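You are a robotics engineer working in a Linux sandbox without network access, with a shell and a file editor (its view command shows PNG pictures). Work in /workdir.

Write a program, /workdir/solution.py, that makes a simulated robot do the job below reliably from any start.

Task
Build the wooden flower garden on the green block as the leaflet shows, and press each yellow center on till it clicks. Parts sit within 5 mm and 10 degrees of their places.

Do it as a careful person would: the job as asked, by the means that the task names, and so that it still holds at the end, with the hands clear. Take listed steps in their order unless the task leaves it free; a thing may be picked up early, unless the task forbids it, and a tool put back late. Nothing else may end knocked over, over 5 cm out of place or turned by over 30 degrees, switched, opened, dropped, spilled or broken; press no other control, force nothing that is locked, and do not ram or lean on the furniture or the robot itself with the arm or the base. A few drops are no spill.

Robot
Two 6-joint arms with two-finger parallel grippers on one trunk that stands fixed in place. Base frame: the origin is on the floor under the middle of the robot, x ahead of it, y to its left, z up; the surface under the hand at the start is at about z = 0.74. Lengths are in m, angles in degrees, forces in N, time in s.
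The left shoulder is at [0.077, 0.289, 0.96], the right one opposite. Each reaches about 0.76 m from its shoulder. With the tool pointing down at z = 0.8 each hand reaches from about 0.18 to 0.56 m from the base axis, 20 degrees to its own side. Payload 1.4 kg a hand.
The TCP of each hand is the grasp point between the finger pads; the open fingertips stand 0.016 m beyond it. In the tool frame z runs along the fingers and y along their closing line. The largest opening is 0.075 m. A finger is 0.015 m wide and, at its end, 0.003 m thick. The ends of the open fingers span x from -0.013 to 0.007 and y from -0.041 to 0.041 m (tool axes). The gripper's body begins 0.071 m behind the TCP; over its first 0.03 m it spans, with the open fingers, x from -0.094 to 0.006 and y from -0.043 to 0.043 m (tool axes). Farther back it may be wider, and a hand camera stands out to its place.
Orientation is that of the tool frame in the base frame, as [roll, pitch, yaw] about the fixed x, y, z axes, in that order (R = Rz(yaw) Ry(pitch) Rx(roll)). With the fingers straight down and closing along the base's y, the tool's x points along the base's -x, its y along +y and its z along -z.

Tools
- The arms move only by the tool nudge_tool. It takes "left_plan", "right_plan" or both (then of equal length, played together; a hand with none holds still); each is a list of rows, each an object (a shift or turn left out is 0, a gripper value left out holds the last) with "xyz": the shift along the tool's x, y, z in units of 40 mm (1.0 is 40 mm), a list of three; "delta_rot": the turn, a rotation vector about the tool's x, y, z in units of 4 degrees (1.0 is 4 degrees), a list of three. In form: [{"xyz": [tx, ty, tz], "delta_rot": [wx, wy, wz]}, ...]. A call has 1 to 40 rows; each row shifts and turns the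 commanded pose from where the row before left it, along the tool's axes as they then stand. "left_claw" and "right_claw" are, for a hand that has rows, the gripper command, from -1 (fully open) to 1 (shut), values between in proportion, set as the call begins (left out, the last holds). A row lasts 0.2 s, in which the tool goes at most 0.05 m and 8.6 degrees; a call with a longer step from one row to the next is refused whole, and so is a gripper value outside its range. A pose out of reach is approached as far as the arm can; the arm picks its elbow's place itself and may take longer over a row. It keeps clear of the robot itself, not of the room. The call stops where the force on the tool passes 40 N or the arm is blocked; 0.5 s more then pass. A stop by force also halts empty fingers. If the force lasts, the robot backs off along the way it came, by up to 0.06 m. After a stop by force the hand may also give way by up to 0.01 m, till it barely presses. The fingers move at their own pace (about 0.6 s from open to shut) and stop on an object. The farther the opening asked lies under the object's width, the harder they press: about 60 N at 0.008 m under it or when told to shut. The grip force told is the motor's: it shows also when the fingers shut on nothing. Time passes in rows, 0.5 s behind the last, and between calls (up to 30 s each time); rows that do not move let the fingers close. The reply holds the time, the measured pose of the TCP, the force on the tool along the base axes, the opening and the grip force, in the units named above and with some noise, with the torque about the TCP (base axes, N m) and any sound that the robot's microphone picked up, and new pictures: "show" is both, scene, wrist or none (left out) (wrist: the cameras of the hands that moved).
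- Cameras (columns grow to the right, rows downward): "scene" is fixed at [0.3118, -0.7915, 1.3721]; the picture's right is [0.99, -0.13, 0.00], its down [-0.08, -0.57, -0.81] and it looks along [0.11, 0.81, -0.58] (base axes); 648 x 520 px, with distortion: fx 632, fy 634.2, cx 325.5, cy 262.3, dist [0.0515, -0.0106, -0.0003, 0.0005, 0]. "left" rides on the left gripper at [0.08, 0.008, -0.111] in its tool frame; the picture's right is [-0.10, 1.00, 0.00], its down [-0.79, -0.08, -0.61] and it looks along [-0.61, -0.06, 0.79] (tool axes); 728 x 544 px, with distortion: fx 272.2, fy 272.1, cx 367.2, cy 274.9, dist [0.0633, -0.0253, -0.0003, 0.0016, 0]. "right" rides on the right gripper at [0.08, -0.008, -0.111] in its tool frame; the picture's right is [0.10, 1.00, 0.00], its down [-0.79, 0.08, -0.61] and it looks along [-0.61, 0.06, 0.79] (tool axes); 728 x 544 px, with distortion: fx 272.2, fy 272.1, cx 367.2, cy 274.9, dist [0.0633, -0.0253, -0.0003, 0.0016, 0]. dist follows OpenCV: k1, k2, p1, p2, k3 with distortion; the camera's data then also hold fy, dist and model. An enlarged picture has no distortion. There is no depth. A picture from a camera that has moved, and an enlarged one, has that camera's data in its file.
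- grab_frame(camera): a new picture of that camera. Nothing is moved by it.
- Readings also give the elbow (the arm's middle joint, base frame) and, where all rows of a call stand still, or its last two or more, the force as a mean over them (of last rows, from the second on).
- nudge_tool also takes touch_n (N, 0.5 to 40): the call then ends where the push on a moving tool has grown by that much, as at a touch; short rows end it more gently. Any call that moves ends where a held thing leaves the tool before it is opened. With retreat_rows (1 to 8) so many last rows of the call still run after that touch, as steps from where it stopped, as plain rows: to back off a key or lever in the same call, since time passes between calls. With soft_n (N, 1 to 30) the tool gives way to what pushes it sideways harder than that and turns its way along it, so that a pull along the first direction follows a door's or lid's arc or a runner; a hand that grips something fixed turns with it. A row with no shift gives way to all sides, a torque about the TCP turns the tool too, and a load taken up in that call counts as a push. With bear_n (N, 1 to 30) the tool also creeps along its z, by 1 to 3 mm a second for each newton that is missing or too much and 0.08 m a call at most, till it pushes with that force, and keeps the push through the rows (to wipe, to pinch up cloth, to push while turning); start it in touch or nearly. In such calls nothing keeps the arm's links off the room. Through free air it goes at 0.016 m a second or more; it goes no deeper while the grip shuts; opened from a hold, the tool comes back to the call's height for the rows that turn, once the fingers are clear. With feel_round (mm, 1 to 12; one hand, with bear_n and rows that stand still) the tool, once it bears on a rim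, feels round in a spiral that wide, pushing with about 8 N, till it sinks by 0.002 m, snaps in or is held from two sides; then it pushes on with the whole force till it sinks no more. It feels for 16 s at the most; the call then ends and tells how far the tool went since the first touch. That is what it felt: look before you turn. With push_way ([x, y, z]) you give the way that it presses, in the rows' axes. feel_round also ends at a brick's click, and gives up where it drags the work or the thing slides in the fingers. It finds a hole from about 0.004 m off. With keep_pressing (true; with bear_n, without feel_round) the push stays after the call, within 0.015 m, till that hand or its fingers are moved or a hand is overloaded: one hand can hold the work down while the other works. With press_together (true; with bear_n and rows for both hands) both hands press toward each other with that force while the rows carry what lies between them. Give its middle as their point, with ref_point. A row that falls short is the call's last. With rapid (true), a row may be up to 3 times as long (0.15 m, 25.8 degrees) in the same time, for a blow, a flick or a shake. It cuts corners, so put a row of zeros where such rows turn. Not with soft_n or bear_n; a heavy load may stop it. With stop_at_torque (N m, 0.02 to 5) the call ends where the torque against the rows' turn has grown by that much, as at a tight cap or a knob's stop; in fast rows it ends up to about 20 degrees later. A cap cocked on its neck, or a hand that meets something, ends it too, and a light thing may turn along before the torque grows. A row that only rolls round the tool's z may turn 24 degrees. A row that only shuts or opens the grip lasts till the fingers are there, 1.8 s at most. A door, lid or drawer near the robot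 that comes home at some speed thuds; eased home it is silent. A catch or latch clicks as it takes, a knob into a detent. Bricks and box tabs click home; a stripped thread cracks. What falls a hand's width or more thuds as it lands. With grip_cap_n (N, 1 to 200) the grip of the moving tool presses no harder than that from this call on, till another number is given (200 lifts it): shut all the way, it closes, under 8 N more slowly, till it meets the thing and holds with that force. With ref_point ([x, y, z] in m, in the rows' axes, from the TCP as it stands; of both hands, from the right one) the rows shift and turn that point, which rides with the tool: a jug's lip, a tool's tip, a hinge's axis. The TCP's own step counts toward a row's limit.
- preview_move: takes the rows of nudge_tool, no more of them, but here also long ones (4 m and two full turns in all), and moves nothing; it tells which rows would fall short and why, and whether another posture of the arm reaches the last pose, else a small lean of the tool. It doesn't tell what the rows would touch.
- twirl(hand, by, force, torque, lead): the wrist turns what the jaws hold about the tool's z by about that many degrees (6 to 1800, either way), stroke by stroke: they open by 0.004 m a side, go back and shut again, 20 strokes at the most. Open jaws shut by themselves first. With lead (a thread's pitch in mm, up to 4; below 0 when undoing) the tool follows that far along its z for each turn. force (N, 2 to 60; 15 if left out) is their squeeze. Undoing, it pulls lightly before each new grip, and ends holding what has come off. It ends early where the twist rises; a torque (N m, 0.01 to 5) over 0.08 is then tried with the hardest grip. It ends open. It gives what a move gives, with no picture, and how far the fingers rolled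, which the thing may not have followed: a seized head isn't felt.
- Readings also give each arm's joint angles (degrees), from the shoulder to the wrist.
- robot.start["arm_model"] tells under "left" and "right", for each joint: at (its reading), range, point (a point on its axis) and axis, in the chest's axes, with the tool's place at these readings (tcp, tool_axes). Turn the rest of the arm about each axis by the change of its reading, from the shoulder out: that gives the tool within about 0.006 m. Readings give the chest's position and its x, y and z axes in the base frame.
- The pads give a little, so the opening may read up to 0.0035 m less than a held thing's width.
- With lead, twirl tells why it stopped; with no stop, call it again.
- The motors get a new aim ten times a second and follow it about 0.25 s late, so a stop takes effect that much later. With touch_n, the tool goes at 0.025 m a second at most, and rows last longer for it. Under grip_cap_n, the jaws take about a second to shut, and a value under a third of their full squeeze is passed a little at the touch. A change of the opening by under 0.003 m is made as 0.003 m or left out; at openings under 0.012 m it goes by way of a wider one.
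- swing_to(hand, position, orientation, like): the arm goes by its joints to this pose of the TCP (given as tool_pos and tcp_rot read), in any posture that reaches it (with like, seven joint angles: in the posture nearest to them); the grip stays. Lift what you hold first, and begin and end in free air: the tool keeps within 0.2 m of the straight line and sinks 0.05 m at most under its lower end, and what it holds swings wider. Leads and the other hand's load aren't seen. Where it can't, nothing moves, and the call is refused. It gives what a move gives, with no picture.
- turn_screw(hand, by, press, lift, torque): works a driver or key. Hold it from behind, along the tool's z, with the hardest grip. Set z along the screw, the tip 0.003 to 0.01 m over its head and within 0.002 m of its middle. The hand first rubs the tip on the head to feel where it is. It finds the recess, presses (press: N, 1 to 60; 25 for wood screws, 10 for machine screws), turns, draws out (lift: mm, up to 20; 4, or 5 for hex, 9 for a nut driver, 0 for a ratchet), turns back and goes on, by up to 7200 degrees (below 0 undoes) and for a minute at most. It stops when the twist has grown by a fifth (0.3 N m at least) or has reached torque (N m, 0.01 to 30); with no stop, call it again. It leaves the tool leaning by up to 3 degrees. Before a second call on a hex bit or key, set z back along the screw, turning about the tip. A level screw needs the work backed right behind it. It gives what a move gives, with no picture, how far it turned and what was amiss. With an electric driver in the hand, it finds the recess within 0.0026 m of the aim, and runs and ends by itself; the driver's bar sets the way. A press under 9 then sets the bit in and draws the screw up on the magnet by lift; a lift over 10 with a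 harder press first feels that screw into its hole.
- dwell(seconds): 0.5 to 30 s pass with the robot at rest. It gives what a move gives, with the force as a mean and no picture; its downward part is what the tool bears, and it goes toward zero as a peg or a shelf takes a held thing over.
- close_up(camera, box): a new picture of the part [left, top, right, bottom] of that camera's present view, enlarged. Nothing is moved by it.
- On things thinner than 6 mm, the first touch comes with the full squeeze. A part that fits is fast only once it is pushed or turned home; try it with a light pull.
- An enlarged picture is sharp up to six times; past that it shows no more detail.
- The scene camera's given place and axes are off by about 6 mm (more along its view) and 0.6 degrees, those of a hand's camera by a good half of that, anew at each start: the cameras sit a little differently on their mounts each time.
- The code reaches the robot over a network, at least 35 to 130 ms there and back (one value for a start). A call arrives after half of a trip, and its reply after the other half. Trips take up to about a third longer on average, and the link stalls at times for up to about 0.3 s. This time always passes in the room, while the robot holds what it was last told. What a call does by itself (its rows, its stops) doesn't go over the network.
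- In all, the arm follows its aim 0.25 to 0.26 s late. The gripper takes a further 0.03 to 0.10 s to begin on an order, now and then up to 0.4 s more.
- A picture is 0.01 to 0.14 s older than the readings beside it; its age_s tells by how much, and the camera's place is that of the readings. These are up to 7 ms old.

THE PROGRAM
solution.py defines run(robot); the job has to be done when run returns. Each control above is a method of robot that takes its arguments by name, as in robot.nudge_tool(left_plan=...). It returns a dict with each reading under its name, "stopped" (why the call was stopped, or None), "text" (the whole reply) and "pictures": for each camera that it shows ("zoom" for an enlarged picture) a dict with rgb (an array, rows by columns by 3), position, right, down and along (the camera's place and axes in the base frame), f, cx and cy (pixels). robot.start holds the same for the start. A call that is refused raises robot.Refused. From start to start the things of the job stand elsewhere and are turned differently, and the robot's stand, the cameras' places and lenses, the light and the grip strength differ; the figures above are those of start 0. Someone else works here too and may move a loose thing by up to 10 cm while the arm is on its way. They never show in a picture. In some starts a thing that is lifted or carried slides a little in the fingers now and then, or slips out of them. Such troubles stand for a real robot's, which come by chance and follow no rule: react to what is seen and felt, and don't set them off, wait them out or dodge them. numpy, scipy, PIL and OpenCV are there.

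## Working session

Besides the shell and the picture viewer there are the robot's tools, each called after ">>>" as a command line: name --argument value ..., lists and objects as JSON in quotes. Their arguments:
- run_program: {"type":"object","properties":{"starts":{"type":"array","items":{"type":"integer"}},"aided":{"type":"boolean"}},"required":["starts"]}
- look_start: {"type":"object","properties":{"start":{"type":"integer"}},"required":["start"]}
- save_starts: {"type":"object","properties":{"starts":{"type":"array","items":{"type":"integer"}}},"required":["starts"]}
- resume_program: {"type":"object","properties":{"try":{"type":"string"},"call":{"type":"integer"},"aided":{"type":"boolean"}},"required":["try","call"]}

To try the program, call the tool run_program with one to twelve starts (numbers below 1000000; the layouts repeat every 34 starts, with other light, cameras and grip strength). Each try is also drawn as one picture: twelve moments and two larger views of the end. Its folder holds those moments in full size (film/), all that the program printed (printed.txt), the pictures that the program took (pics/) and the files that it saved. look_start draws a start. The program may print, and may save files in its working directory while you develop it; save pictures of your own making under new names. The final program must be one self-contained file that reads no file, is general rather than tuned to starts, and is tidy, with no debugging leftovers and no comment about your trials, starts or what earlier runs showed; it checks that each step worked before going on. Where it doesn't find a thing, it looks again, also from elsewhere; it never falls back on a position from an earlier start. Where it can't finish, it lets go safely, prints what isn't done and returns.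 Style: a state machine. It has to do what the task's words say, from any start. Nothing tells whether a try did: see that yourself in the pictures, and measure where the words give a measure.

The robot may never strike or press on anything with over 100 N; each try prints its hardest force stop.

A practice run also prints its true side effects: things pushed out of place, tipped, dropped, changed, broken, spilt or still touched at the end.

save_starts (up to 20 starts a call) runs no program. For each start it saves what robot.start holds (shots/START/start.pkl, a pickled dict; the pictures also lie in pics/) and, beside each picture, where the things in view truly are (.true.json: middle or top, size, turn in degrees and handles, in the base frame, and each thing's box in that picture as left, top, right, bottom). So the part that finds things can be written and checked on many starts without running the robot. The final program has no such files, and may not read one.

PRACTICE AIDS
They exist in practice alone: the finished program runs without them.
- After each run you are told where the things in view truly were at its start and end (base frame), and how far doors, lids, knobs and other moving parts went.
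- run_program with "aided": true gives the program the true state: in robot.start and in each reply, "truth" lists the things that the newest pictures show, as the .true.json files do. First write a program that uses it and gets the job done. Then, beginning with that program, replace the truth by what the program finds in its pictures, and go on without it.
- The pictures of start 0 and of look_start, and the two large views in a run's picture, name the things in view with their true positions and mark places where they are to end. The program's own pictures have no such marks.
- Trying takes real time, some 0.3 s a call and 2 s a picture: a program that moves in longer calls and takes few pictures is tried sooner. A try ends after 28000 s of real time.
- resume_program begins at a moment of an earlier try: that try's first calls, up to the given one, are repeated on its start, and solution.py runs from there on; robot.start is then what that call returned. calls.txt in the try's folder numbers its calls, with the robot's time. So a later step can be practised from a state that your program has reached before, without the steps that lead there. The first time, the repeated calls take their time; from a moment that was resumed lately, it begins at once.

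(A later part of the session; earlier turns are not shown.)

```bash
cd /workdir && cat src/a_geometry.py src/b_shapes.py src/e_arm.py
```

```text
"""Builds the wooden flower garden on the green block, as its leaflet shows.

A state machine takes the parts in the leaflet's order.  Every part is found,
gripped, lined up and checked by fitting its known outline to the pictures of
the hand cameras.  The green block doubles as the target that calibrates the
arms.  Lengths are in m and angles in radians; 4 x 4 matrices are poses.
"""
import collections
import functools
import itertools
import operator

import cv2
import numpy as np
from scipy.ndimage import gaussian_filter1d
from scipy.spatial import ConvexHull, cKDTree
from scipy.spatial.transform import Rotation

MM = 0.001
DEG = np.pi / 180
TABLE = 0.74
UP = np.array([0.0, 0.0, 1.0])
COST = operator.itemgetter(0)
inv = np.linalg.inv
norm = np.linalg.norm


# --------------------------------------------------------------------------
# Poses and the arms' kinematics
# --------------------------------------------------------------------------

def rot_x(a):
    c, s = np.cos(a), np.sin(a)
    return np.array([[1, 0, 0], [0, c, -s], [0, s, c]])


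def rot_y(a):
    c, s = np.cos(a), np.sin(a)
    return np.array([[c, 0, s], [0, 1, 0], [-s, 0, c]])


def rot_z(a):
    c, s = np.cos(a), np.sin(a)
    return np.array([[c, -s, 0], [s, c, 0], [0, 0, 1]])


def pose(place=(0, 0, 0), turn=None):
    T = np.eye(4)
    T[:3, 3] = place
    if turn is not None:
        T[:3, :3] = turn
    return T


def twist_pose(x):
    """The pose of a shift x[:3] and a rotation vector x[3:]."""
    return pose(x[:3], cv2.Rodrigues(np.array(x[3:6], float))[0])


def pose_twist(T):
    return np.r_[T[:3, 3], Rotation.from_matrix(T[:3, :3]).as_rotvec()]


def apply(T, points):
    return np.asarray(points, float) @ T[:3, :3].T + T[:3, 3]


def shifted(T, shift):
    return pose(T[:3, 3] + shift, T[:3, :3])


def yaw_of(T):
    return np.arctan2(T[1, 0], T[0, 0])


def tilt_of(T):
    return np.arccos(np.clip(T[2, 2], -1, 1))


def wrap(a, period=2 * np.pi):
    return (a + period / 2) % period - period / 2


def unit(v):
    return v / (norm(v, axis=-1, keepdims=True) + 1e-12)


def spread(shift, turn):
    """Covariance of a pose from its sigmas in mm and degrees, along its own axes."""
    return np.diag(np.r_[np.ones(3) * shift * MM, np.ones(3) * turn * DEG] ** 2)


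def at_mm(x=0, y=0, z=0, yaw=0):
    return pose(np.array([x, y, z]) * MM, rot_z(yaw))


def carry(T):
    """The matrix that takes a frame's twist over to a second frame, at T within it."""
    R, p = T[:3, :3], T[:3, 3]
    A = np.zeros((6, 6))
    A[:3, :3] = A[3:, 3:] = R.T
    A[:3, 3:] = R.T @ np.cross(np.eye(3), p).T
    return A


def between(A, B, share):
    """The pose that share of the straight way from A to B."""
    return A @ twist_pose(pose_twist(inv(A) @ B) * share)


def tool_turn(heading, lean):
    """Fingers down with the camera facing the heading, then leaned that way."""
    return rot_z(heading) @ rot_y(-lean) @ np.diag([-1.0, 1.0, -1.0])


HEEL, UPPER_ARM, FOREARM, ELBOW_BEND = 0.02, 0.264, 0.25224, 13.76 * DEG
WRIST, HAND, HAND_OFFSET = 0.0739, 0.1664, 0.044
JOINT_LOW = np.array([-75, -30, 26, -88, 15, -118]) * DEG
JOINT_HIGH = np.array([85, 112, 156, 88, 165, 118]) * DEG


def leeway(q):
    """How far the joint that is nearest to an end of its useful range is from it."""
    return -1.0 if q is None else min((q - JOINT_LOW).min(), (JOINT_HIGH - q).min())


def shoulder(side):
    """Side is 1 for the right arm and -1 for the left."""
    return np.array([0.06, -0.3 * side, 0.96])


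def arm_chain(q, side):
    """Places of shoulder, elbow, wrist and hand root, and the tool's pose."""
    swing = rot_z(side * q[0])
    angles = np.cumsum(q[1:4]) - [0, ELBOW_BEND, 0]
    lengths = np.array([UPPER_ARM, FOREARM, WRIST])
    out = np.cumsum(np.r_[HEEL, lengths * np.sin(angles)])
    high = np.cumsum(np.r_[0, lengths * np.cos(angles)])
    joints = shoulder(side) + np.outer(out, swing[:, 0]) + np.outer(high, UP)
    R = swing @ rot_y(angles[2]) @ rot_x(side * (q[4] - np.pi / 2)) @ rot_z(side * q[5])
    return joints, pose(joints[3] + R @ [HAND_OFFSET, 0, HAND], R)


def forward(q, side):
    return arm_chain(q, side)[1]


def inverse(T, side):
    """Joint angles for a tool pose with the elbow up, or None out of reach."""
    R = T[:3, :3]
    root = T[:3, 3] - R @ [HAND_OFFSET, 0, HAND] - shoulder(side)
    swing = np.arctan2(root[1], root[0])
    M = rot_z(-swing) @ R
    pitch = np.arctan2(M[0, 2], M[2, 2]) % (2 * np.pi)
    out = np.hypot(root[0], root[1]) - HEEL - WRIST * np.sin(pitch)
    high = root[2] - WRIST * np.cos(pitch)
    k = (out ** 2 + high ** 2 - UPPER_ARM ** 2 - FOREARM ** 2) / (2 * UPPER_ARM * FOREARM)
    if abs(k) > 1:
        return None
    bend = np.arccos(k)
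    lift = np.arctan2(out, high) - np.arctan2(FOREARM * np.sin(bend), UPPER_ARM + FOREARM * np.cos(bend))
    return np.array([side * swing, lift, bend + ELBOW_BEND, pitch - lift - bend - ELBOW_BEND,
                     np.pi / 2 - side * np.arcsin(M[1, 2]), side * np.arctan2(M[1, 0], M[1, 1])])


# --------------------------------------------------------------------------
# Shapes of the parts and of the hand, as unions of convex lumps (given in mm)
# --------------------------------------------------------------------------

class Shape:
    """Lumps with a colour each.

    A shape with rims has a flat upper face with holes in it.  Ridges are points on edges that run along y.
    """

    def __init__(self, colours, lumps, rims=(), ridges=()):
        self.ridges = np.reshape(ridges, (-1, 3)) * MM
        pieces = [np.asarray(piece, float) * MM for piece in (*lumps, *rims)]
        self.points = np.vstack(pieces)
        numbers = np.split(np.arange(len(self.points)), np.cumsum([len(piece) for piece in pieces])[:-1])
        self.lumps, self.rims = numbers[:len(lumps)], numbers[len(lumps):]
        self.tops = [lump[self.points[lump, 2] == self.points[lump, 2].max()] for lump in self.lumps if rims]
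        self.colours = [colours] * len(lumps) if isinstance(colours, str) else colours
        self.hulls = [ConvexHull(piece) for piece in pieces[:len(lumps)]]
        faces = [np.unique(hull.equations.round(6), axis=0) for hull in self.hulls]
        self.faces, self.firsts = np.vstack(faces), np.cumsum([0] + [len(f) for f in faces[:-1]])
        self.corners = self.points[::1 + len(self.points) // 150]
        self.middle = (self.points.min(0) + self.points.max(0)) / 2
        self.radius = norm(self.points - self.middle, axis=1).max()

    def cloud(self):
        """Points spread over the surface."""
        triangles = np.vstack([hull.points[hull.simplices] for hull in self.hulls])
        shares = np.array([(i, j, 40 - i - j) for i in range(41) for j in range(41 - i)]) / 40
        points = np.vstack([self.points, (shares @ triangles).reshape(-1, 3)])
        cell = 9 * MM if self.radius > 0.1 else 5 * MM
        return points[np.unique(np.floor(points / cell), axis=0, return_index=True)[1]]

    @functools.lru_cache(maxsize=None)
    def core(self, colour):
        """Points a little way inside the lumps of a colour, towards their tops."""
        lumps = [self.points[lump] for lump, own in zip(self.lumps, self.colours) if own == colour]
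        dice = np.random.default_rng(0)
        return np.vstack([dice.dirichlet(np.full(len(lump), 2.5 / len(lump)), 120 // len(lumps)) @ lump * 0.85
                          + lump.mean(0) * 0.15 for lump in lumps])

    def gap(self, points):
        """About how far the nearest of the points is from the shape; negative inside."""
        points = points[norm(points - self.middle, axis=1) < self.radius + 0.04]
        if not len(points):
            return 0.04
        return np.maximum.reduceat(self.faces[:, :3] @ points.T + self.faces[:, 3:], self.firsts).min()

    def hides(self, eye, points, margin, colour=None):
        """Which points an eye cannot see for this shape, grown by a margin.

        Points of the shape's own colour cannot be made out in front of it either.
        """
        rays = (points - eye) * (4 if colour == self.colours[-1] else 1)
        hidden = norm(np.cross(unit(rays), self.middle - eye), axis=1) < self.radius + margin
        if hidden.any():
            rate = self.faces[:, :3] @ rays[hidden].T + 1e-12
            reach = (margin - self.faces[:, 3] - self.faces[:, :3] @ eye)[:, None] / rate
            enter = np.maximum.reduceat(np.where(rate < 0, reach, 0), self.firsts)
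            leave = np.minimum.reduceat(np.where(rate > 0, reach, 1), self.firsts)
            hidden[hidden] = ((enter > 0) & (enter < np.minimum(leave, 1))).any(0)
        return hidden


def turned(profile, at=(0, 0), sides=32):
    """A solid of revolution from (radius, height) pairs."""
    a = np.arange(sides) * 2 * np.pi / sides
    return np.vstack([np.c_[at[0] + r * np.cos(a), at[1] + r * np.sin(a), np.full(sides, z)] for r, z in profile])


def dome(radius, base, rise):
    return [(radius * np.cos(a), base + rise * np.sin(a)) for a in np.linspace(0, 85 * DEG, 7)]


def prism(corners, low, high):
    return np.array([(x, y, z) for z in (low, high) for x, y in corners], float)


def box(xs, ys, zs):
    return np.array(list(itertools.product(xs, ys, zs)), float)


def stem_shape(height):
    return Shape('green', [turned([(2.5, height - 18), (2.5, height - 1.1), (1.4, height)], sides=20),
                           turned([(3.2, 0), (4, 0.8), (4, height - 18.8), (3.2, height - 18)], sides=20),
                           turned([(7, height - 64), (7, height - 60)], sides=24)])


def blossom_shape(colour):
    petals = [turned([(9.5, 0), (9.5, 9)], (18 * np.cos(a), 18 * np.sin(a)), 24) for a in np.arange(6) * 60 * DEG]
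    return Shape(colour, petals + [turned([(18.5, 0), (18.5, 9)], sides=12)], [turned([(2.85, 9)], sides=16)])


def leaf_shape():
    edge = [(29.9, 0), (27.4, 4.1), (22.9, 7.9), (17, 9.9), (10.9, 8.9), (6, 7.35)]
    lobes = [prism([(side * x, flank * y) for x, y in edge for flank in (1, -1)], 0.1, 8.9) for side in (1, -1)]
    waist = prism([(i * x, j * y) for x, y in ((6, 7.35), (0, 7.9)) for i in (1, -1) for j in (1, -1)], 0.1, 8.9)
    return Shape('green', lobes + [waist], [turned([(4.56, 8.9)], sides=16)])


def fence_shape():
    picket = ((-6, 24), (6, 24), (6, 52), (0, 60), (-6, 52))
    pickets = [[(18 * k + x, y, z) for y in (-3, 3) for x, z in picket] for k in range(-3, 4)]
    tops = [(18 * k + x, z) for k in range(-3, 4) for x, z in picket[2:]] + [(-60, 0), (60, 0)] * 3
    return Shape('white', pickets + [box((-60, 60), (-3, 3), (0, 24)), box((-59, 59), (-2, 2), (39, 46))],
                 ridges=[(x, y, z) for x, z in tops for y in np.linspace(-2, 2, 6)])


# Cuts across a finger: z, x from and to, and its inner and outer face.
FINGER_CUTS = ((16, -4.7, 5.8, 0.2, 2.9), (14.7, -5.9, 6.8, 0.3, 3.1), (-12.5, -32.9, 7.5, 1.5, 6.2),
               (-28, -45.3, 7.4, 2.2, 12.8), (-53.8, -90.4, 7.4, 3.4, 24.9), (-62, -90.4, 7.4, 3.8, 24.9))


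@functools.lru_cache(maxsize=None)
def finger_shape(opening, whole):
    """The fingers at an opening in mm, alone or with the whole hand and its camera."""
    def lump(cuts, side):
        return [(x, side * (opening / 2 + y), z) for z, *sizes in cuts for x in sizes[:2] for y in sizes[2:]]

    pieces = (FINGER_CUTS[:3], FINGER_CUTS[2:4], FINGER_CUTS[3:])
    lumps = [lump(cuts, side) for side in (1, -1) for cuts in pieces]
    if opening < 12:  # all is black in the slit between them
        lumps.append([(x, y * opening / 2, z) for z, *sizes in FINGER_CUTS[1:4] for x in sizes[:2] for y in (-1, 1)])
    if whole:
        wide = max(opening / 2 + 25, 43)
        lumps += [box((-94, 8), (-wide, wide), (-72, -56)), box((-94, 6), (-43, 43), (-101, -72)),
                  box((-100, -12), (-32, 32), (-260, -101)), box((-12, 90), (-16, 16), (-140, -110)),
                  box((64, 108), (-25, 25), (-140, -96))]
    return Shape('dark', lumps)


STEM_HOLES = {'short': (-75, 28), 'long': (0, 28), 'middling': (75, 28)}
STEM_HEIGHTS = {'short': 103, 'long': 168, 'middling': 133}
TOADSTOOL_HOLE, FENCE_SLOT = (76, -31), (-35, -35)
HOLDER_PLACES = {'fence': (0, -22), 'long stem': (-75, 22), 'short stem': (-25, 22), 'middling stem': (25, 22)}

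LAWN = Shape('lawn', [box((-115, 115), (-55, 55), (-26, 0))],
             [turned([(4.25, 0)], hole, 16) for hole in STEM_HOLES.values()]
             + [turned([(5.2, 0)], TOADSTOOL_HOLE, 16), box((-60.6, 60.6), (-3.36, 3.36), (0,)) + [*FENCE_SLOT, 0]])
HOLDER = Shape('wood', [box((-100, 100), (-40, 40), (-24, 0))], [turned([(5.4, 0)], (75, 22), 16)])
CENTER = Shape('yellow', [turned([(9.2, 0), (9.5, 0.3)] + dome(9.5, 8.5, 8.7), sides=24)])
TOADSTOOL = Shape(['white', 'red'], [turned([(4.2, 0), (5, 0.8), (5, 34)], sides=20),
                                     turned([(15, 33.8)] + dome(16.15, 36.1, 17.5))])
SIGHTLINE = Shape('dark', [np.vstack([box((76, 84), (-10, 10), (-111,)), box((16, 36), (-12, 12), (-30,))])])
ARM_BASES = Shape('dark', [box((0, 135), (y - 70, y + 70), (870, 995)) for y in (-300, 300)])


def body_gap(shape, told):
    """How much nearer to its own body the robot would let a hand come, from a pose that its readings tell."""
    corners = apply(told, shape.corners)
    beyond = corners[:, ::2] - [0.135, 0.87]  # the trunk's upper front edge
    margins = np.where(shape.corners[:, 0] > 0.06, 0.013, 0.029)  # for the camera and for the fingers
    return min((norm(np.maximum(beyond, 0), axis=1) - margins).min(), ARM_BASES.gap(corners))

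# --------------------------------------------------------------------------
# An arm: moving it in spite of soft joints, and knowing where it truly is
# --------------------------------------------------------------------------

FULL_OPENING = 0.075
FRICTION_LAG = np.array([[-0.2, -0.85, -0.45, -0.45, -0.33, -0.35], [0.13, 0.6, 0.6, 0.25, 0.27, 0.28]]) * DEG
STIFFNESS = np.array([80, 80, 80, 10, 10, 10.0])  # of the joints, in N m per radian
BACKLASH = np.array([0.115, 0.04, 0.01, 0.02, 0.05, 0.045]) * DEG
SAG = np.array([0, 0.045, 0, 0.45, 0.7, 0]) * DEG
WANDER = np.array([0.07, 0.05, 0.05, 0.1, 0.1, 0.12]) * DEG
ARM_DOUBT = np.diag(np.r_[np.array([1.5, 1.5, 1.5, 2.2, 2.2, 2.2, 0, 0.04, 0.04, 0.25, 0.4, 0]) * DEG, WANDER,
                          np.full(3, 4 * MM), np.full(3, 0.6 * DEG)] ** 2)


def weight_torques(q, side):
    """Roughly what the arm's own weight puts on each joint, in N m."""
    joints, T = arm_chain(q, side)
    masses = np.vstack([joints, apply(T, [-0.04, 0, -0.1])]) @ rot_z(side * q[0])
    levers = [[12.3, 6.2, 7.0, 6.9][k:] @ (masses[k + 1:] - masses[k]) for k in range(4)]
    return np.array([0, *(lever[0] for lever in levers[:3]), -side * levers[3][1] * np.cos(q[1:4].sum()), 0])


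def push_torques(q, side, point, force):
    """The joint torques that make a point of the tool frame push with a force."""
    places = np.array([apply(forward(q + step, side), point) for step in np.vstack([np.zeros(6), np.eye(6) * 1e-5])])
    return (places[1:] - places[0]) @ force / 1e-5


class Arm(Frame):
    """The tool's frame.

    The filter estimates what the readings miss: per joint an offset, a sag under
    weight and an error that wanders with the posture, and the shoulder's true pose.
    """

    def __init__(self, robot, belief, name):
        super().__init__(belief, 24)
        self.robot, self.name, self.side = robot, name, 1 if name == 'right' else -1
        self.errors = np.r_[np.zeros(6), SAG, np.zeros(12)]
        self.doubt(ARM_DOUBT)
        self.lag, self.loose, self.burden, self.q = FRICTION_LAG.copy(), np.zeros(6), np.zeros(6), None
        self.clicks = 0
        self.read(robot.start)
        self.aim, self.adrift = self.told, False

    def true_pose(self, q, errors=None):
        offset, sag, wander, mount = (self.errors if errors is None else errors).reshape(4, 6)
        T = forward(q + self.loose + offset + wander + sag * (weight_torques(q, self.side) + self.burden), self.side)
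        return shifted(twist_pose(mount) @ shifted(T, -shoulder(self.side)), shoulder(self.side))

    def posture(self, T, rounds=3):
        """The readings at which the tool is truly at T, or None out of reach."""
        told = T
        for _ in range(rounds):
            q = inverse(told, self.side)
            if q is None:
                return None
            told = told @ inv(self.true_pose(q)) @ T
        return inverse(told, self.side)

    def world(self):
        return self.true_pose(self.q)

    def levers(self):
        levers, back = np.zeros((6, len(self.belief.cov))), inv(self.world())
        levers[:, self.slot] = np.transpose([pose_twist(back @ self.true_pose(self.q, self.errors + step)) / 1e-5
                                             for step in np.eye(24) * 1e-5])
        return levers

    def correct(self, step):
        self.errors = self.errors + step

    def arrive(self, q):
        """Account for a change of the joint readings."""
        if self.q is not None:
            self.loose = np.clip(self.loose - (q - self.q), -BACKLASH, BACKLASH)
            travel = np.abs(q - self.q)
            kept = np.exp(-travel.max() / (25 * DEG)) * (1 - 0.25 * np.minimum(travel / (0.3 * DEG), 1))
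            own = np.arange(12, 18) + self.slot.start
            self.errors[12:18] *= kept
            self.belief.cov[own, :] *= kept[:, None]
            self.belief.cov[:, own] *= kept
            self.belief.cov[own, own] += (1 - kept ** 2) * WANDER ** 2
        self.q = q

    def read(self, reply):
        name = self.name
        turn = Rotation.from_euler('xyz', reply[name + '_tcp_rot'], degrees=True).as_matrix()
        self.told = pose(reply[name + '_tool_pos'], turn)
        q = inverse(self.told, self.side)
        self.arrive(np.delete(reply[name + '_joint angles'], 2) * DEG if q is None else q)
        self.opening, self.squeeze = reply[name + '_opening'], reply[name + '_finger_force']
        self.force, self.reply = np.array(reply[name + '_ft_force']), reply
        self.clicks += any(line.startswith('heard') and ('snap' in line or 'click' in line)
                           for line in reply['text'].splitlines())

    def send(self, aims, still=0, **options):
        """Take the commanded pose through the aims, one row each.  False if that was cut short."""
        aims = list(aims) + [aims[-1] if len(aims) else self.aim] * still
        for first in range(0, len(aims), 40):
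            rows = []
            for aim in aims[first:first + 40]:
                step = pose_twist(inv(self.aim) @ aim)
                rows.append({'xyz': (step[:3] / 0.04).tolist(), 'delta_rot': (step[3:] / (4 * DEG)).tolist()})
                self.aim = aim
            self.read(self.robot.nudge_tool(**{self.name + '_plan': rows}, **options))
            if self.reply['stopped'] or 'out of reach' in self.reply['text']:
                self.aim, self.adrift = self.told, True
                return False
        return True

    def resync(self):
        """A stop leaves the commanded pose unknown; this sets it anew.  Free air only."""
        told, reply, name = self.told, self.reply, self.name
        self.read(self.robot.swing_to(hand=name, position=reply[name + '_tool_pos'],
                                      orientation=reply[name + '_tcp_rot'], like=reply[name + '_joint angles']))
        self.aim, self.lag = told, FRICTION_LAG.copy()

    def follow(self, path, stride, free, **options):
        """Go through joint postures.  Each command leads by its joint's lag, which is learnt in free air."""
        here, command = self.q, inverse(self.aim, self.side)
        command, aims = here if command is None else command, [self.aim]
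        for goal in path:
            self.arrive(here)
            travel, forth = np.abs(goal - here), (goal > here).astype(int)
            lead = np.where(travel > 0.04 * DEG, self.lag[forth, range(6)], command - here)
            for target, length in ((here + lead, 0.04), (goal + lead, stride)):
                ends = [forward(command + (target - command) * share, self.side) for share in np.linspace(0, 1, 5)]
                steps = np.array([pose_twist(inv(a) @ b) for a, b in zip(ends, ends[1:])])
                rows = 4 * max(norm(steps[:, :3], axis=1).max(), norm(steps[:, 3:], axis=1).max() / 3.3) / length
                shares = np.linspace(0, 1, int(rows) + 2)[1:] if rows > 0.002 else []
                aims += [forward(command + (target - command) * share, self.side) for share in shares]
                command = target
            start, here = here, goal
        done = self.send(aims[1:], **{'still': 1, **options})
        if done and free:
            slid = (travel > 0.3 * DEG) & ((self.q - start) * (goal - start) > 0)
            self.lag[forth, range(6)] += 0.7 * slid * np.clip(goal - self.q, -0.5 * DEG, 0.5 * DEG)
            self.lag = np.clip(self.lag, FRICTION_LAG - 0.7 * DEG, FRICTION_LAG + 0.7 * DEG)
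        return done
```

```bash
cd /workdir && cat src/i_crew.py src/j_machine.py
```

```text
# --------------------------------------------------------------------------
# What a hand can do
# --------------------------------------------------------------------------

IN_FINGERS = spread([2, 0.3, 2], [0.8, 2.5, 0.8])


class Setback(Exception):
    """Something did not go as planned."""


class Worker(Hand):
    """A hand that moves, looks and grips among the things."""

    def __init__(self, robot, belief, name, things):
        super().__init__(robot, belief, name)
        self.things, self.load, self.parked = things, None, False

    @property
    def holding(self):
        return self.squeeze > 10 and self.opening > 2 * MM

    def reach(self, T):
        q = self.posture(T)
        if q is None or leeway(q) < -2 * DEG:
            raise Setback('out of reach')
        return q

    def move(self, path, stride, free=True, **options):
        self.parked, self.burden = False, np.zeros(6)
        done = self.follow(path, stride, free, **options)
        if self.load and not self.holding:
            raise Setback(f'the {self.load.name} has slipped out of the fingers')
        if not done:
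            raise Setback('the hand ran into something')

    def travel(self, goal, **options):
        """Go to a posture over everything."""
        if self.adrift:
            self.adrift = False
            self.resync()
        path = room_for(self.load, self.things).route(self, goal, self.load)
        if not path:
            raise Setback('there is no free way')
        self.move(path, 0.04, **options)

    def park(self):
        if not self.parked:
            self.travel(inverse(pose([0.26, -0.38 * self.side, 1.04], tool_turn(0, 15 * DEG)), self.side))
            self.parked = True

    def glide(self, T, stride=0.02, free=False, **options):
        """Go straight to a true pose nearby."""
        here = self.world()
        step = pose_twist(inv(here) @ T)
        shares = np.linspace(0, 1, int(max(norm(step[:3]) / 0.025, norm(step[3:]) / (6 * DEG))) + 2)[1:]
        self.move([self.reach(between(here, T, share)) for share in shares], stride, free, **options)

    def lift(self, height, **options):
        self.glide(shifted(self.world(), height * UP), **options)

    def withdraw(self):
        """Rise in one plain row, which also works after a stop and close to the trunk."""
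        for ahead in (0, 0.02):
            if self.send([shifted(self.aim, [ahead, 0, 0.035])], 1):
                break
        self.burden = np.zeros(6)

    def settle(self, T, above):
        """Come down on T from a pose above it, every joint with a run-up, which makes it stop true."""
        near = self.reach(T)
        run_up = self.reach(above) - near
        self.move([near + np.copysign(np.maximum(np.abs(run_up), 0.6 * DEG), run_up)], 0.02)
        self.move([near], 0.005)

    def bear(self, T, force, **options):
        """Stay at T and push the held part with a force, by leading each joint as its softness needs."""
        torques = push_torques(self.q, self.side, self.load.local[:3, 3], force)
        friction = self.lag.mean(0) + np.tanh(torques / 0.5) * (self.lag[1] - self.lag[0]) / 2
        self.burden = -torques
        target = forward(self.reach(T) + friction + torques / STIFFNESS, self.side)
        step = pose_twist(inv(self.aim) @ target)
        rows = int(max(norm(step[:3]) / 0.005, norm(step[3:]) / (2 * DEG))) + 1
        return self.send([between(self.aim, target, (k + 1) / rows) for k in range(rows)], 1, **options)

    def claw(self, opening):
        return {self.name + '_claw': 1 - 2 * opening / FULL_OPENING}

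    def fingers(self, opening, **options):
        self.send([], 4, **self.claw(opening), **options)

    def view(self):
        """The picture that came with the last move, else a new one."""
        pictures = self.reply['pictures']
        if self.name not in pictures:
            pictures.update(self.robot.grab_frame(camera=self.name)['pictures'])
        return View(self, pictures[self.name], self.things)

    def close_up(self, wide, points):
        """An enlarged view of some points of the base frame."""
        picture = wide.picture
        pixels = picture.project(apply(inv(self.camera.world()), points))
        size = np.array([picture.width, picture.height])
        half = size * np.clip(((np.ptp(pixels, axis=0) + 24) / size).max(), 1 / 6, 0.6) / 2
        middle = np.clip((pixels.min(0) + pixels.max(0)) / 2, half, size - half)
        box = np.r_[middle - half, middle + half].round().astype(int).tolist()
        view = View(self, self.robot.close_up(camera=self.name, box=box)['pictures']['zoom'], self.things)
        self.told = view.picture.told @ inv(picture.told) @ self.told
        self.arrive(inverse(self.told, self.side))
        return view

    def see_load(self, view, share=1.0):
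        """Fit the held part.  It is taken to have slid only if that explains the picture clearly better."""
        self.loosen(0.1)
        still, cov = view.fit(self.load, 3), self.belief.cov.copy()
        self.loosen(share)
        slid = view.fit(self.load, 18, least=0.85 if self.load.name == 'fence' else None)
        if still and not (slid and slid.count > 1.1 * still.count + 2):
            self.belief.cov = cov
            return view.accept(self.load, still)
        return view.accept(self.load, slid)

    def loosen(self, share=1.0):
        """Allow for the held part having slid between the pads."""
        lever = carry(inv(pose(PAD * UP)) @ self.load.local)
        swivel = carry(pose(-apply(inv(self.load.local), PAD * UP)))[:, 5] * self.load.kind.swivel * DEG
        self.load.doubt((lever @ IN_FINGERS @ lever.T + np.outer(swivel, swivel)) * share ** 2)

# --------------------------------------------------------------------------
# The state machine
# --------------------------------------------------------------------------

NAMES = ('lawn', 'holder', 'long stem', 'middling stem', 'short stem', 'fence', 'pink blossom', 'purple blossom',
         'red blossom', 'toadstool', 'leaf', 'leaf', 'leaf', 'center', 'center', 'center')

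PATIENCE = 30  # setbacks

# Where to look round from: the hand, its x and y, heading and lean.  The first round is always made.
FIRST_ROUND = (('right', 0.24, -0.14, 0, 10), ('right', 0.24, -0.26, 0, 0), ('right', 0.36, -0.32, 20, 0),
               ('right', 0.36, -0.20, -40, 10), ('right', 0.44, -0.20, 0, 10),
               ('left', 0.24, -0.02, 0, 10), ('left', 0.36, 0.04, -20, 10), ('left', 0.36, 0.28, -80, 0))
SECOND_ROUND = (('left', 0.36, 0.22, 40, 0), ('left', 0.28, 0.28, -80, 0), ('left', 0.24, 0.04, 0, 0),
                ('right', 0.44, -0.26, 0, 20), ('right', 0.40, -0.26, -60, 30), ('right', 0.32, -0.44, 40, 0))


class Gardener:
    """Each state is a method that does its piece of work, checks it, and returns the next state."""

    def __init__(self, robot):
        belief = Belief()
        self.refusal = robot.Refused
        self.things = [Thing(belief, name) for name in NAMES]
        self.lawn, self.holder, self.steps = *self.things[:2], leaflet(self.things)
        self.hands = {name: Worker(robot, belief, name, self.things) for name in ('right', 'left')}
        self.hand, self.step, self.haul, self.part = self.hands['right'], self.steps[0], None, None
        self.target = np.eye(4)  # the tool pose that the hand is bound for
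        self.origin = np.eye(4)  # where the held part was picked up
        self.turn = 0.0  # which of the part's equal poses it is put on in
        self.sights = self.blind = self.setbacks = 0
        self.in_the_way, self.inspected, self.trouble = [], False, None

    def run(self, state):
        while state:
            try:
                state = state()
            except (Setback, self.refusal) as trouble:
                self.trouble, self.setbacks = str(trouble), self.setbacks + 1
                state = self.recover if self.setbacks < PATIENCE + 6 else None

    # Helpers

    def use(self, hand):
        """Only one hand works at a time; the other waits at its own side."""
        for other in self.hands.values():
            if other is not hand and not other.parked:
                self.hand = other
                other.park()
        self.hand = hand

    def able_hands(self):
        return [hand for hand in self.hands.values() if hand.has_bearings]

    def look_from(self, name, x, y, heading, lean):
        self.use(self.hands[name])
        T = pose([x, y, 0.99], tool_turn(heading * DEG, lean * DEG))
        self.hand.travel(inverse(T, self.hand.side), show='wrist')
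        self.hand.view().review()

    def flower(self, step):
        """The done steps whose parts move when this step's part is touched: a stem and all that is on it."""
        root = step.part if step.base is self.lawn else step.base
        return [other for other in self.steps if other.part and root in (other.part, other.base)]

    def unsettle(self, step):
        """Allow for a stem having toppled to another side of its hole, and for what is on it having turned."""
        for other in self.flower(step):
            turn = rot_z(yaw_of(other.part.local))
            other.part.put(other.base, other.seat @ pose(turn=turn), other.play())

    def glance(self, view, step):
        for other in self.flower(step):
            view.glance(other.part)

    def grasp_pose(self):
        part, grip = self.part, self.haul.grip
        way = room_for(part, self.things).best(self.hand, part, part.handy(), grip)
        self.target = way.T @ grip.T
        return self.target if way.cost < NEVER else None

    def tool_at(self, up):
        """Where the tool has to be for the held part to be so far above its goal."""
        goal = self.haul.spot if self.haul.spot is not None else self.step.goal()
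        if self.haul.spot is not None:
            return shifted(goal @ pose(turn=rot_z(self.turn)), up * UP) @ inv(self.part.local)
        return goal @ pose(up * UP, rot_z(self.turn)) @ inv(self.part.local)

    def offset(self):
        """Where the held part's foot is from its seat, along the seat's axes."""
        return apply(inv(self.step.goal()), self.part.world()[:3, 3])

    def meeting(self):
        """Points around the held part's foot and around the mouth that it goes to."""
        foot = self.part.shape.points[self.part.shape.points[:, 2] < 0.02]
        mouth = box((-9, 9), (-9, 9), (-20 * (self.step.base is not self.lawn), 0)) * MM + self.step.depth * UP
        return np.vstack([apply(self.part.world(), foot), apply(self.step.goal(), mouth)])

    def hover(self, gate, tolerances):
        """Come down to just over a gate, again and again until lined up.  False if something is in the way."""
        inner = gate < self.step.depth
        for allowed in np.array(tolerances) * MM + 0.3 * MM * inner:
            offset = self.offset()
            if norm(offset[:2]) < allowed and gate + 0.8 * MM < offset[2] < gate + 6 * MM:
                break
            self.hand.settle(self.tool_at(gate + 2.5 * MM), self.tool_at(gate + (9 if inner else 13) * MM))
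            if self.offset()[2] > gate + 10 * MM:
                return False
        return True

    def sink(self, height):
        """Lower the held part to a height above its seat.  False if it does not get there."""
        self.hand.glide(self.tool_at(height), 0.004)
        return self.offset()[2] < max(height + 3.2 * MM, 6 * MM)

    # States

    def survey(self):
        for vantage in FIRST_ROUND + SECOND_ROUND:
            if vantage in FIRST_ROUND or not all(thing.found for thing in self.things):
                self.look_from(*vantage)
        self.in_the_way = [thing for thing in self.things if thing.name in {step.name for step in self.steps[5:]}]
        return self.choose

    def prepare(self):
        """Move a part while it can still be reached, if the flowers would hem it in."""
        self.part = self.in_the_way.pop()
        if not (self.part.found and self.lawn.found):
            return self.choose
        self.haul, self.sights, self.blind = plan_ahead(self.steps, self.part, self.able_hands(), self.things), 0, 0
        return self.approach if self.haul else self.choose

    def choose(self):
        """See to the parts that are on, then take up the next step with the part and grip that suit it best."""
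        unseen = [step for step in self.steps if step.part and not step.verdict and step.looks < 4]
        askew = [step for step in self.steps[::-1] if step.verdict == 'askew' and step.hauls < 6]
        undone = [step for step in self.steps if not step.part][:1]
        if self.setbacks >= PATIENCE:
            return self.finish
        if self.in_the_way:
            return self.prepare
        if unseen:
            self.step = unseen[-1]
            return self.inspect
        if not askew and not undone and not self.inspected:
            self.inspected = True
            for step in self.steps:
                step.verdict, step.looks = None, 0
            return self.choose
        self.step = step = next(iter(askew + undone), None)
        if not step or step.hauls >= 9 or step.searches >= 3:
            return self.finish
        step.hauls += 1
        if step.part:
            hauls = [plan_straightening(step, self.able_hands(), self.things)]
        else:
            hauls = [plan(step, thing, self.able_hands(), self.things) for thing in self.things
                     if thing.name == step.name and thing.found and not thing.placed]
        if not hauls or min(hauls, key=COST).cost >= NEVER:
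            return self.choose if step.part else self.search
        self.haul = min(hauls, key=COST)
        self.part, self.sights, self.blind = self.haul.part, 0, 0
        return self.approach

    def search(self):
        """Look for the step's part: around where it was last, then everywhere."""
        self.step.searches += 1
        sought = [thing for thing in self.things if thing.name == self.step.name and not thing.placed]
        for vantage in FIRST_ROUND + SECOND_ROUND:
            self.look_from(*vantage)
            if any(thing.certain for thing in sought):
                break
        return self.choose

    def approach(self):
        """Hover over the part and see exactly where it is now."""
        self.use(self.haul.hand)
        hand, part, T = self.hand, self.part, self.grasp_pose()
        if T is None:
            return self.choose
        hand.travel(hand.reach(shifted(T, HOVER * UP)), show='wrist', **hand.claw(self.haul.grip.wide))
        before, view = part.world(), hand.view()
        part.stir()
        view.review()
        if not part.found or norm(part.world()[:3, 3] - before[:3, 3]) > 0.02:
            return self.choose
        part.stir()
        if part.placed:
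            self.unsettle(self.step)
            self.glance(view, self.step)
        if not hand.close_up(view, apply(part.world(), part.shape.corners)).observe(part, 12) and not part.placed:
            part.forget()
            raise Setback(f'the {part.name} cannot be made out')
        return self.grip

    def grip(self):
        """Come down, see that the part still lies between the fingers, and shut them."""
        hand, part, grip, T = self.hand, self.part, self.haul.grip, self.grasp_pose()
        if T is None:
            return self.choose
        hand.glide(shifted(T, (HOVER - 8 * MM) * UP), free=True)
        for _ in range(3):
            if norm((hand.world() - T)[:2, 3]) > 2 * MM:
                hand.settle(shifted(T, (HOVER - 8 * MM) * UP), shifted(T, HOVER * UP))
        hand.glide(T, 0.007, show='wrist')
        view = hand.view()
        if not (view.observe(part, 3) or view.fit(part, least=0.35) or view.filled(part)[1] > 0.5 or part.placed):
            part.forget()
            raise Setback(f'the {part.name} is no longer there')
        T = nearest_equal(part, part.handy(), T @ inv(grip.T)) @ grip.T
        hand.fingers(0)
        if not -4.5 * MM < hand.opening - grip.width < 3 * MM:
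            raise Setback(f'the fingers missed the {part.name}')
        miss = pose_twist(inv(hand.world()) @ T) * [1, 0, 1, 0, 1, 0]  # the pads square up the rest
        self.origin = part.world()
        part.put(hand, twist_pose(miss) @ inv(grip.T), np.zeros((6, 6)))
        hand.load, packed, part.packed = part, part.packed, False
        hand.loosen(0.5)
        if part.placed:
            return self.straighten
        if packed:  # it would jam in the holder unless it stands upright
            foot = apply(part.world(), HOLE_DEPTH / 2 * MM * UP) - (HOLE_DEPTH / 2 - 2) * MM * UP
            hand.glide(pose(foot, rot_z(yaw_of(part.world()))) @ inv(part.local), 0.004)
            hand.lift(HOLE_DEPTH * MM, stride=0.006)
            self.holder.stir(3, 3)
        hand.lift(HOVER - packed * HOLE_DEPTH * MM)
        return self.carry

    def carry(self):
        """Bring the part to where the camera sees both it and what it goes onto."""
        hand, part, step, grip, spot = self.hand, self.part, self.step, self.haul.grip, self.haul.spot
        if spot is None:
            goal = step.goal()
            way = room_for(part, self.things, onto=step.base).best(hand, part, goal, grip, step)
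        else:
            goal, way = spot, room_for(part, self.things).best(hand, part, spot, grip)
        self.target, self.turn = way.T @ grip.T, yaw_of(inv(goal) @ way.T)
        poses = sight_poses(hand, step, self.tool_at(step.depth)) if spot is None else [self.tool_at(0.03)]
        self.sights += 1
        if way.cost >= NEVER or not poses or self.sights > 10:
            return self.put_away if spot is None else self.let_go
        hand.travel(hand.reach(poses[self.blind % min(len(poses), 6)]), show='wrist')
        return self.sight if spot is None else self.set_down

    def sight(self):
        """Measure the held part and what it goes onto in the same pictures."""
        hand, part, step = self.hand, self.part, self.step
        view, expected = hand.view(), step.goal()
        self.unsettle(step)
        if not view.take_bearings(self.lawn):
            raise Setback('the lawn is not in sight')
        if norm(step.goal()[:3, 3] - expected[:3, 3]) > 0.02:
            return self.carry
        if self.blind:
            hand.see_load(view, 1 + min(self.blind, 3))
        self.glance(view, step)
        close = hand.close_up(view, self.meeting())
        held = hand.see_load(close)
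        riders = [other.part for other in self.flower(step) if 'blossom' in other.name]
        riders = [close.observe(rider, 6) for rider in riders]
        base = close.observe(step.base, 15)
        if not held or len(part.kind.feet) and not held.confirms(part.kind.feet, 4.2 * MM):
            self.blind += 1
            return self.carry
        tip = (step.seat[2, 3] + step.depth) * UP
        if step.base is not self.lawn and not any(riders) and not (base and base.confirms(tip, 2.9 * MM)):
            self.blind += 1
            return self.carry
        for thing in [part] + [other.part for other in self.flower(step)]:
            view.observe(thing, 3)
        tips = apply(inv(part.local), finger_shape(round(hand.opening / MM), False).corners)
        slid = tips[:, 2].min() < -1.0 * MM and step.force or tilt_of(self.haul.grip.T @ part.local) > 20 * DEG
        return self.put_away if slid else self.line_up

    def line_up(self):
        """Hold the part just over the mouth, and make sure of it in a last look."""
        hand, part, step = self.hand, self.part, self.step
        self.hover(step.depth, (1.0, 1.5))
        view = hand.view()
        hand.loosen(0.15)
        if not view.accept(self.lawn, view.fit(self.lawn, 2, least=0.5)) and view.filled(self.lawn)[0] > 0.4:
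            return self.back_out
        close = hand.close_up(view, self.meeting())
        if not close.accept(part, close.fit(part, 3, least=part.kind.support - 0.1)):
            return self.back_out
        close.observe(step.base, 3)
        for other in self.flower(step):
            (close if 'blossom' in other.name else view).observe(other.part, 2)
        return self.enter

    def enter(self):
        """Lower the part bit by bit, and feel from how far it sinks whether it goes on."""
        step, last = self.step, 3 * MM if self.step.force else -0.7 * MM
        self.hand.clicks = 0
        for gate, tries in step.gates:
            if gate < step.depth and not self.sink(gate + 3 * MM):
                return self.back_out
            if not any(self.hover(gate, (0.6, 0.6, 0.7, 0.8, 1.0, 1.3)) and self.sink(gate - 5.5 * MM)
                       for _ in range(tries)):
                return self.back_out
        heights = gate - np.array([11.5, 21, 31]) * MM
        if not all(self.sink(height) for height in [*heights[heights > last + 2 * MM], last]):
            return self.back_out
        return self.press if step.force else self.release

    def back_out(self):
        """Lift the part clear, to measure everything afresh from another side."""
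        self.hand.glide(self.tool_at(self.step.depth + 14 * MM), 0.01)
        self.hand.loosen(0.4)
        self.blind += 1
        return self.carry

    def press(self):
        """Press a center on along its stem, harder and harder, until it clicks."""
        hand, along = self.hand, -self.step.goal()[:3, 2]
        force = 0
        while force < 37 and not hand.clicks:
            force += 3
            if not hand.bear(self.tool_at(self.offset()[2] - 0.6 * MM), force * along):
                break
        for force in np.linspace(force * (not hand.adrift), 0, 4)[1:]:
            hand.bear(self.tool_at(self.offset()[2] + 1.2 * MM), force * along)
        return self.release if hand.clicks else self.back_out

    def straighten(self):
        """Turn a part that sits askew about its stem, and put it down on its seat."""
        hand, part, period = self.hand, self.part, 2 * np.pi / self.part.kind.symmetry
        hand.see_load(hand.view())
        yaw, height, arc = yaw_of(inv(self.step.goal()) @ part.world()), max(self.offset()[2], 0.3 * MM), []
        for self.turn in np.linspace(yaw, round(yaw / period) * period, 6)[1:]:
            arc.append(hand.reach(self.tool_at(height)))
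        hand.move(arc, 0.006, free=False)
        hand.glide(self.tool_at(-0.3 * MM), 0.004)
        return self.release

    def release(self):
        hand, part, step = self.hand, self.part, self.step
        hand.fingers(self.haul.grip.slack)
        part.put(step.base, step.seat, step.play())
        hand.load, hand.burden, part.placed, step.part = None, np.zeros(6), True, part
        for other in self.flower(step):
            other.verdict, other.looks, other.doubts = None, 0, 0
        hand.lift(max(step.depth + 0.015, HOVER), show='wrist')
        return self.check

    def inspect(self):
        """Go and look at a part that is on, from a new side each time."""
        step = self.step
        poses = vantages(self.able_hands(), step.part, self.things)
        step.looks += 1
        if not poses:
            return self.choose
        hand, T = poses[(step.looks - 1) * 2 % len(poses)]
        self.use(hand)
        hand.travel(hand.reach(T), show='wrist', **hand.claw(FULL_OPENING))
        return self.check

    def check(self):
        """Judge how the step's part sits, and all else that shares its stem."""
        hand, steps = self.hand, self.flower(self.step)
        view = hand.view()
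        self.unsettle(self.step)
        if not view.take_bearings(self.lawn):
            return self.choose
        self.glance(view, self.step)
        parts = [apply(step.part.world(), step.part.shape.corners) for step in steps[len(steps) > 1:]]
        close = hand.close_up(view, np.vstack(parts))
        view.observe(steps[0].part, 6)
        for step in steps[::-1]:
            part = step.part
            part.doubt(spread([0, 0, 2], 0))
            if close.observe(part, 12):
                error = pose_twist(inv(step.seat) @ part.local)
                turned = abs(wrap(error[5], 2 * np.pi / part.kind.symmetry)) > 6 * DEG and part.kind.symmetry < ROUND
                high = error[2] > 3.5 * MM and not step.force  # a center has clicked
                step.verdict, step.doubts = 'askew' if turned or high else 'good', 0
            elif len(steps) > 1 and step is steps[0]:
                step.verdict = steps[1].verdict and 'good'
            else:
                sight, coloured = view.filled(part)
                step.doubts += sight > 0.5 and coloured < 0.25
                if step.doubts >= 2:
                    step.part, step.verdict, part.placed, part.eyes = None, None, False, []
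        return self.choose

    def put_away(self):
        """Give up on this grip, and choose a place for the part: where it came from, or else a free spot."""
        hand, part, space = self.hand, self.part, room_for(self.part, self.things)
        hand.mishaps.append(self.target)
        places = [pose([*spot, 0], rot_z(yaw * DEG)) @ rest.T for rest in part.kind.rests
                  for spot in spots(part, self.things) for yaw in range(0, 360 // rest.symmetry, 45)]
        options = (space.best(hand, part, T, self.haul.grip) for T in [self.origin] + places)
        way = next((way for way in options if way.cost < 12 and space.gap(part.shape, way.T) > -HOLE_DEPTH * MM), None)
        self.haul = self.haul._replace(spot=way.T if way else self.origin)
        self.sights, self.setbacks = 0, self.setbacks + 1
        return self.carry if way else self.let_go

    def set_down(self):
        """Put the part on its spot."""
        hand, part, spot = self.hand, self.part, self.haul.spot
        view = hand.view()
        view.review()
        hand.see_load(hand.close_up(view, apply(part.world(), part.shape.corners)))
        hand.settle(self.tool_at(0.021), self.tool_at(0.03))
        hand.glide(self.tool_at(-1.5 * MM), 0.006)
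        hand.fingers(self.haul.grip.wide)
        part.lay(spot, 3, 5)
        hand.load = None
        if part.name in HOLDER_PLACES and part.upright:
            part.eyes, part.packed = [], True
        hand.lift(HOVER)
        return self.choose

    def let_go(self):
        """With nowhere to put the part, lower it onto whatever is below and open the fingers."""
        hand, part = self.hand, self.hand.load
        drop = part.cloud()[:, 2].min() - TABLE
        hand.send([shifted(hand.aim, -down * UP) for down in np.arange(0.005, drop + 0.006, 0.005)], touch_n=8)
        hand.fingers(self.haul.grip.wide)
        hand.load, part.eyes, part.placed = None, [], False
        hand.withdraw()
        return self.choose

    def recover(self):
        """Get clear, and go on from what the hand still holds."""
        hand, part = self.hand, self.hand.load
        if part and not hand.holding:
            part.lay(pose([*part.world()[:2, 3], TABLE]))
            hand.load, part.eyes, part.placed = None, [], False
        else:
            hand.mishaps.append(self.target)
        if hand.squeeze > 10 and not hand.load:
            hand.fingers(self.haul.grip.wide)
        if hand.world()[2, 3] < 0.98:
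            hand.withdraw()
        if hand.load:
            return self.carry if self.setbacks < PATIENCE else self.let_go
        hand.view().review()
        return self.choose

    def finish(self):
        for hand in self.hands.values():
            self.hand = hand
            hand.park()
        for step in self.steps:
            if step.verdict != 'good':
                print('not done:', step.name, step.verdict)


def run(robot):
    gardener = Gardener(robot)
    gardener.run(gardener.survey)
```

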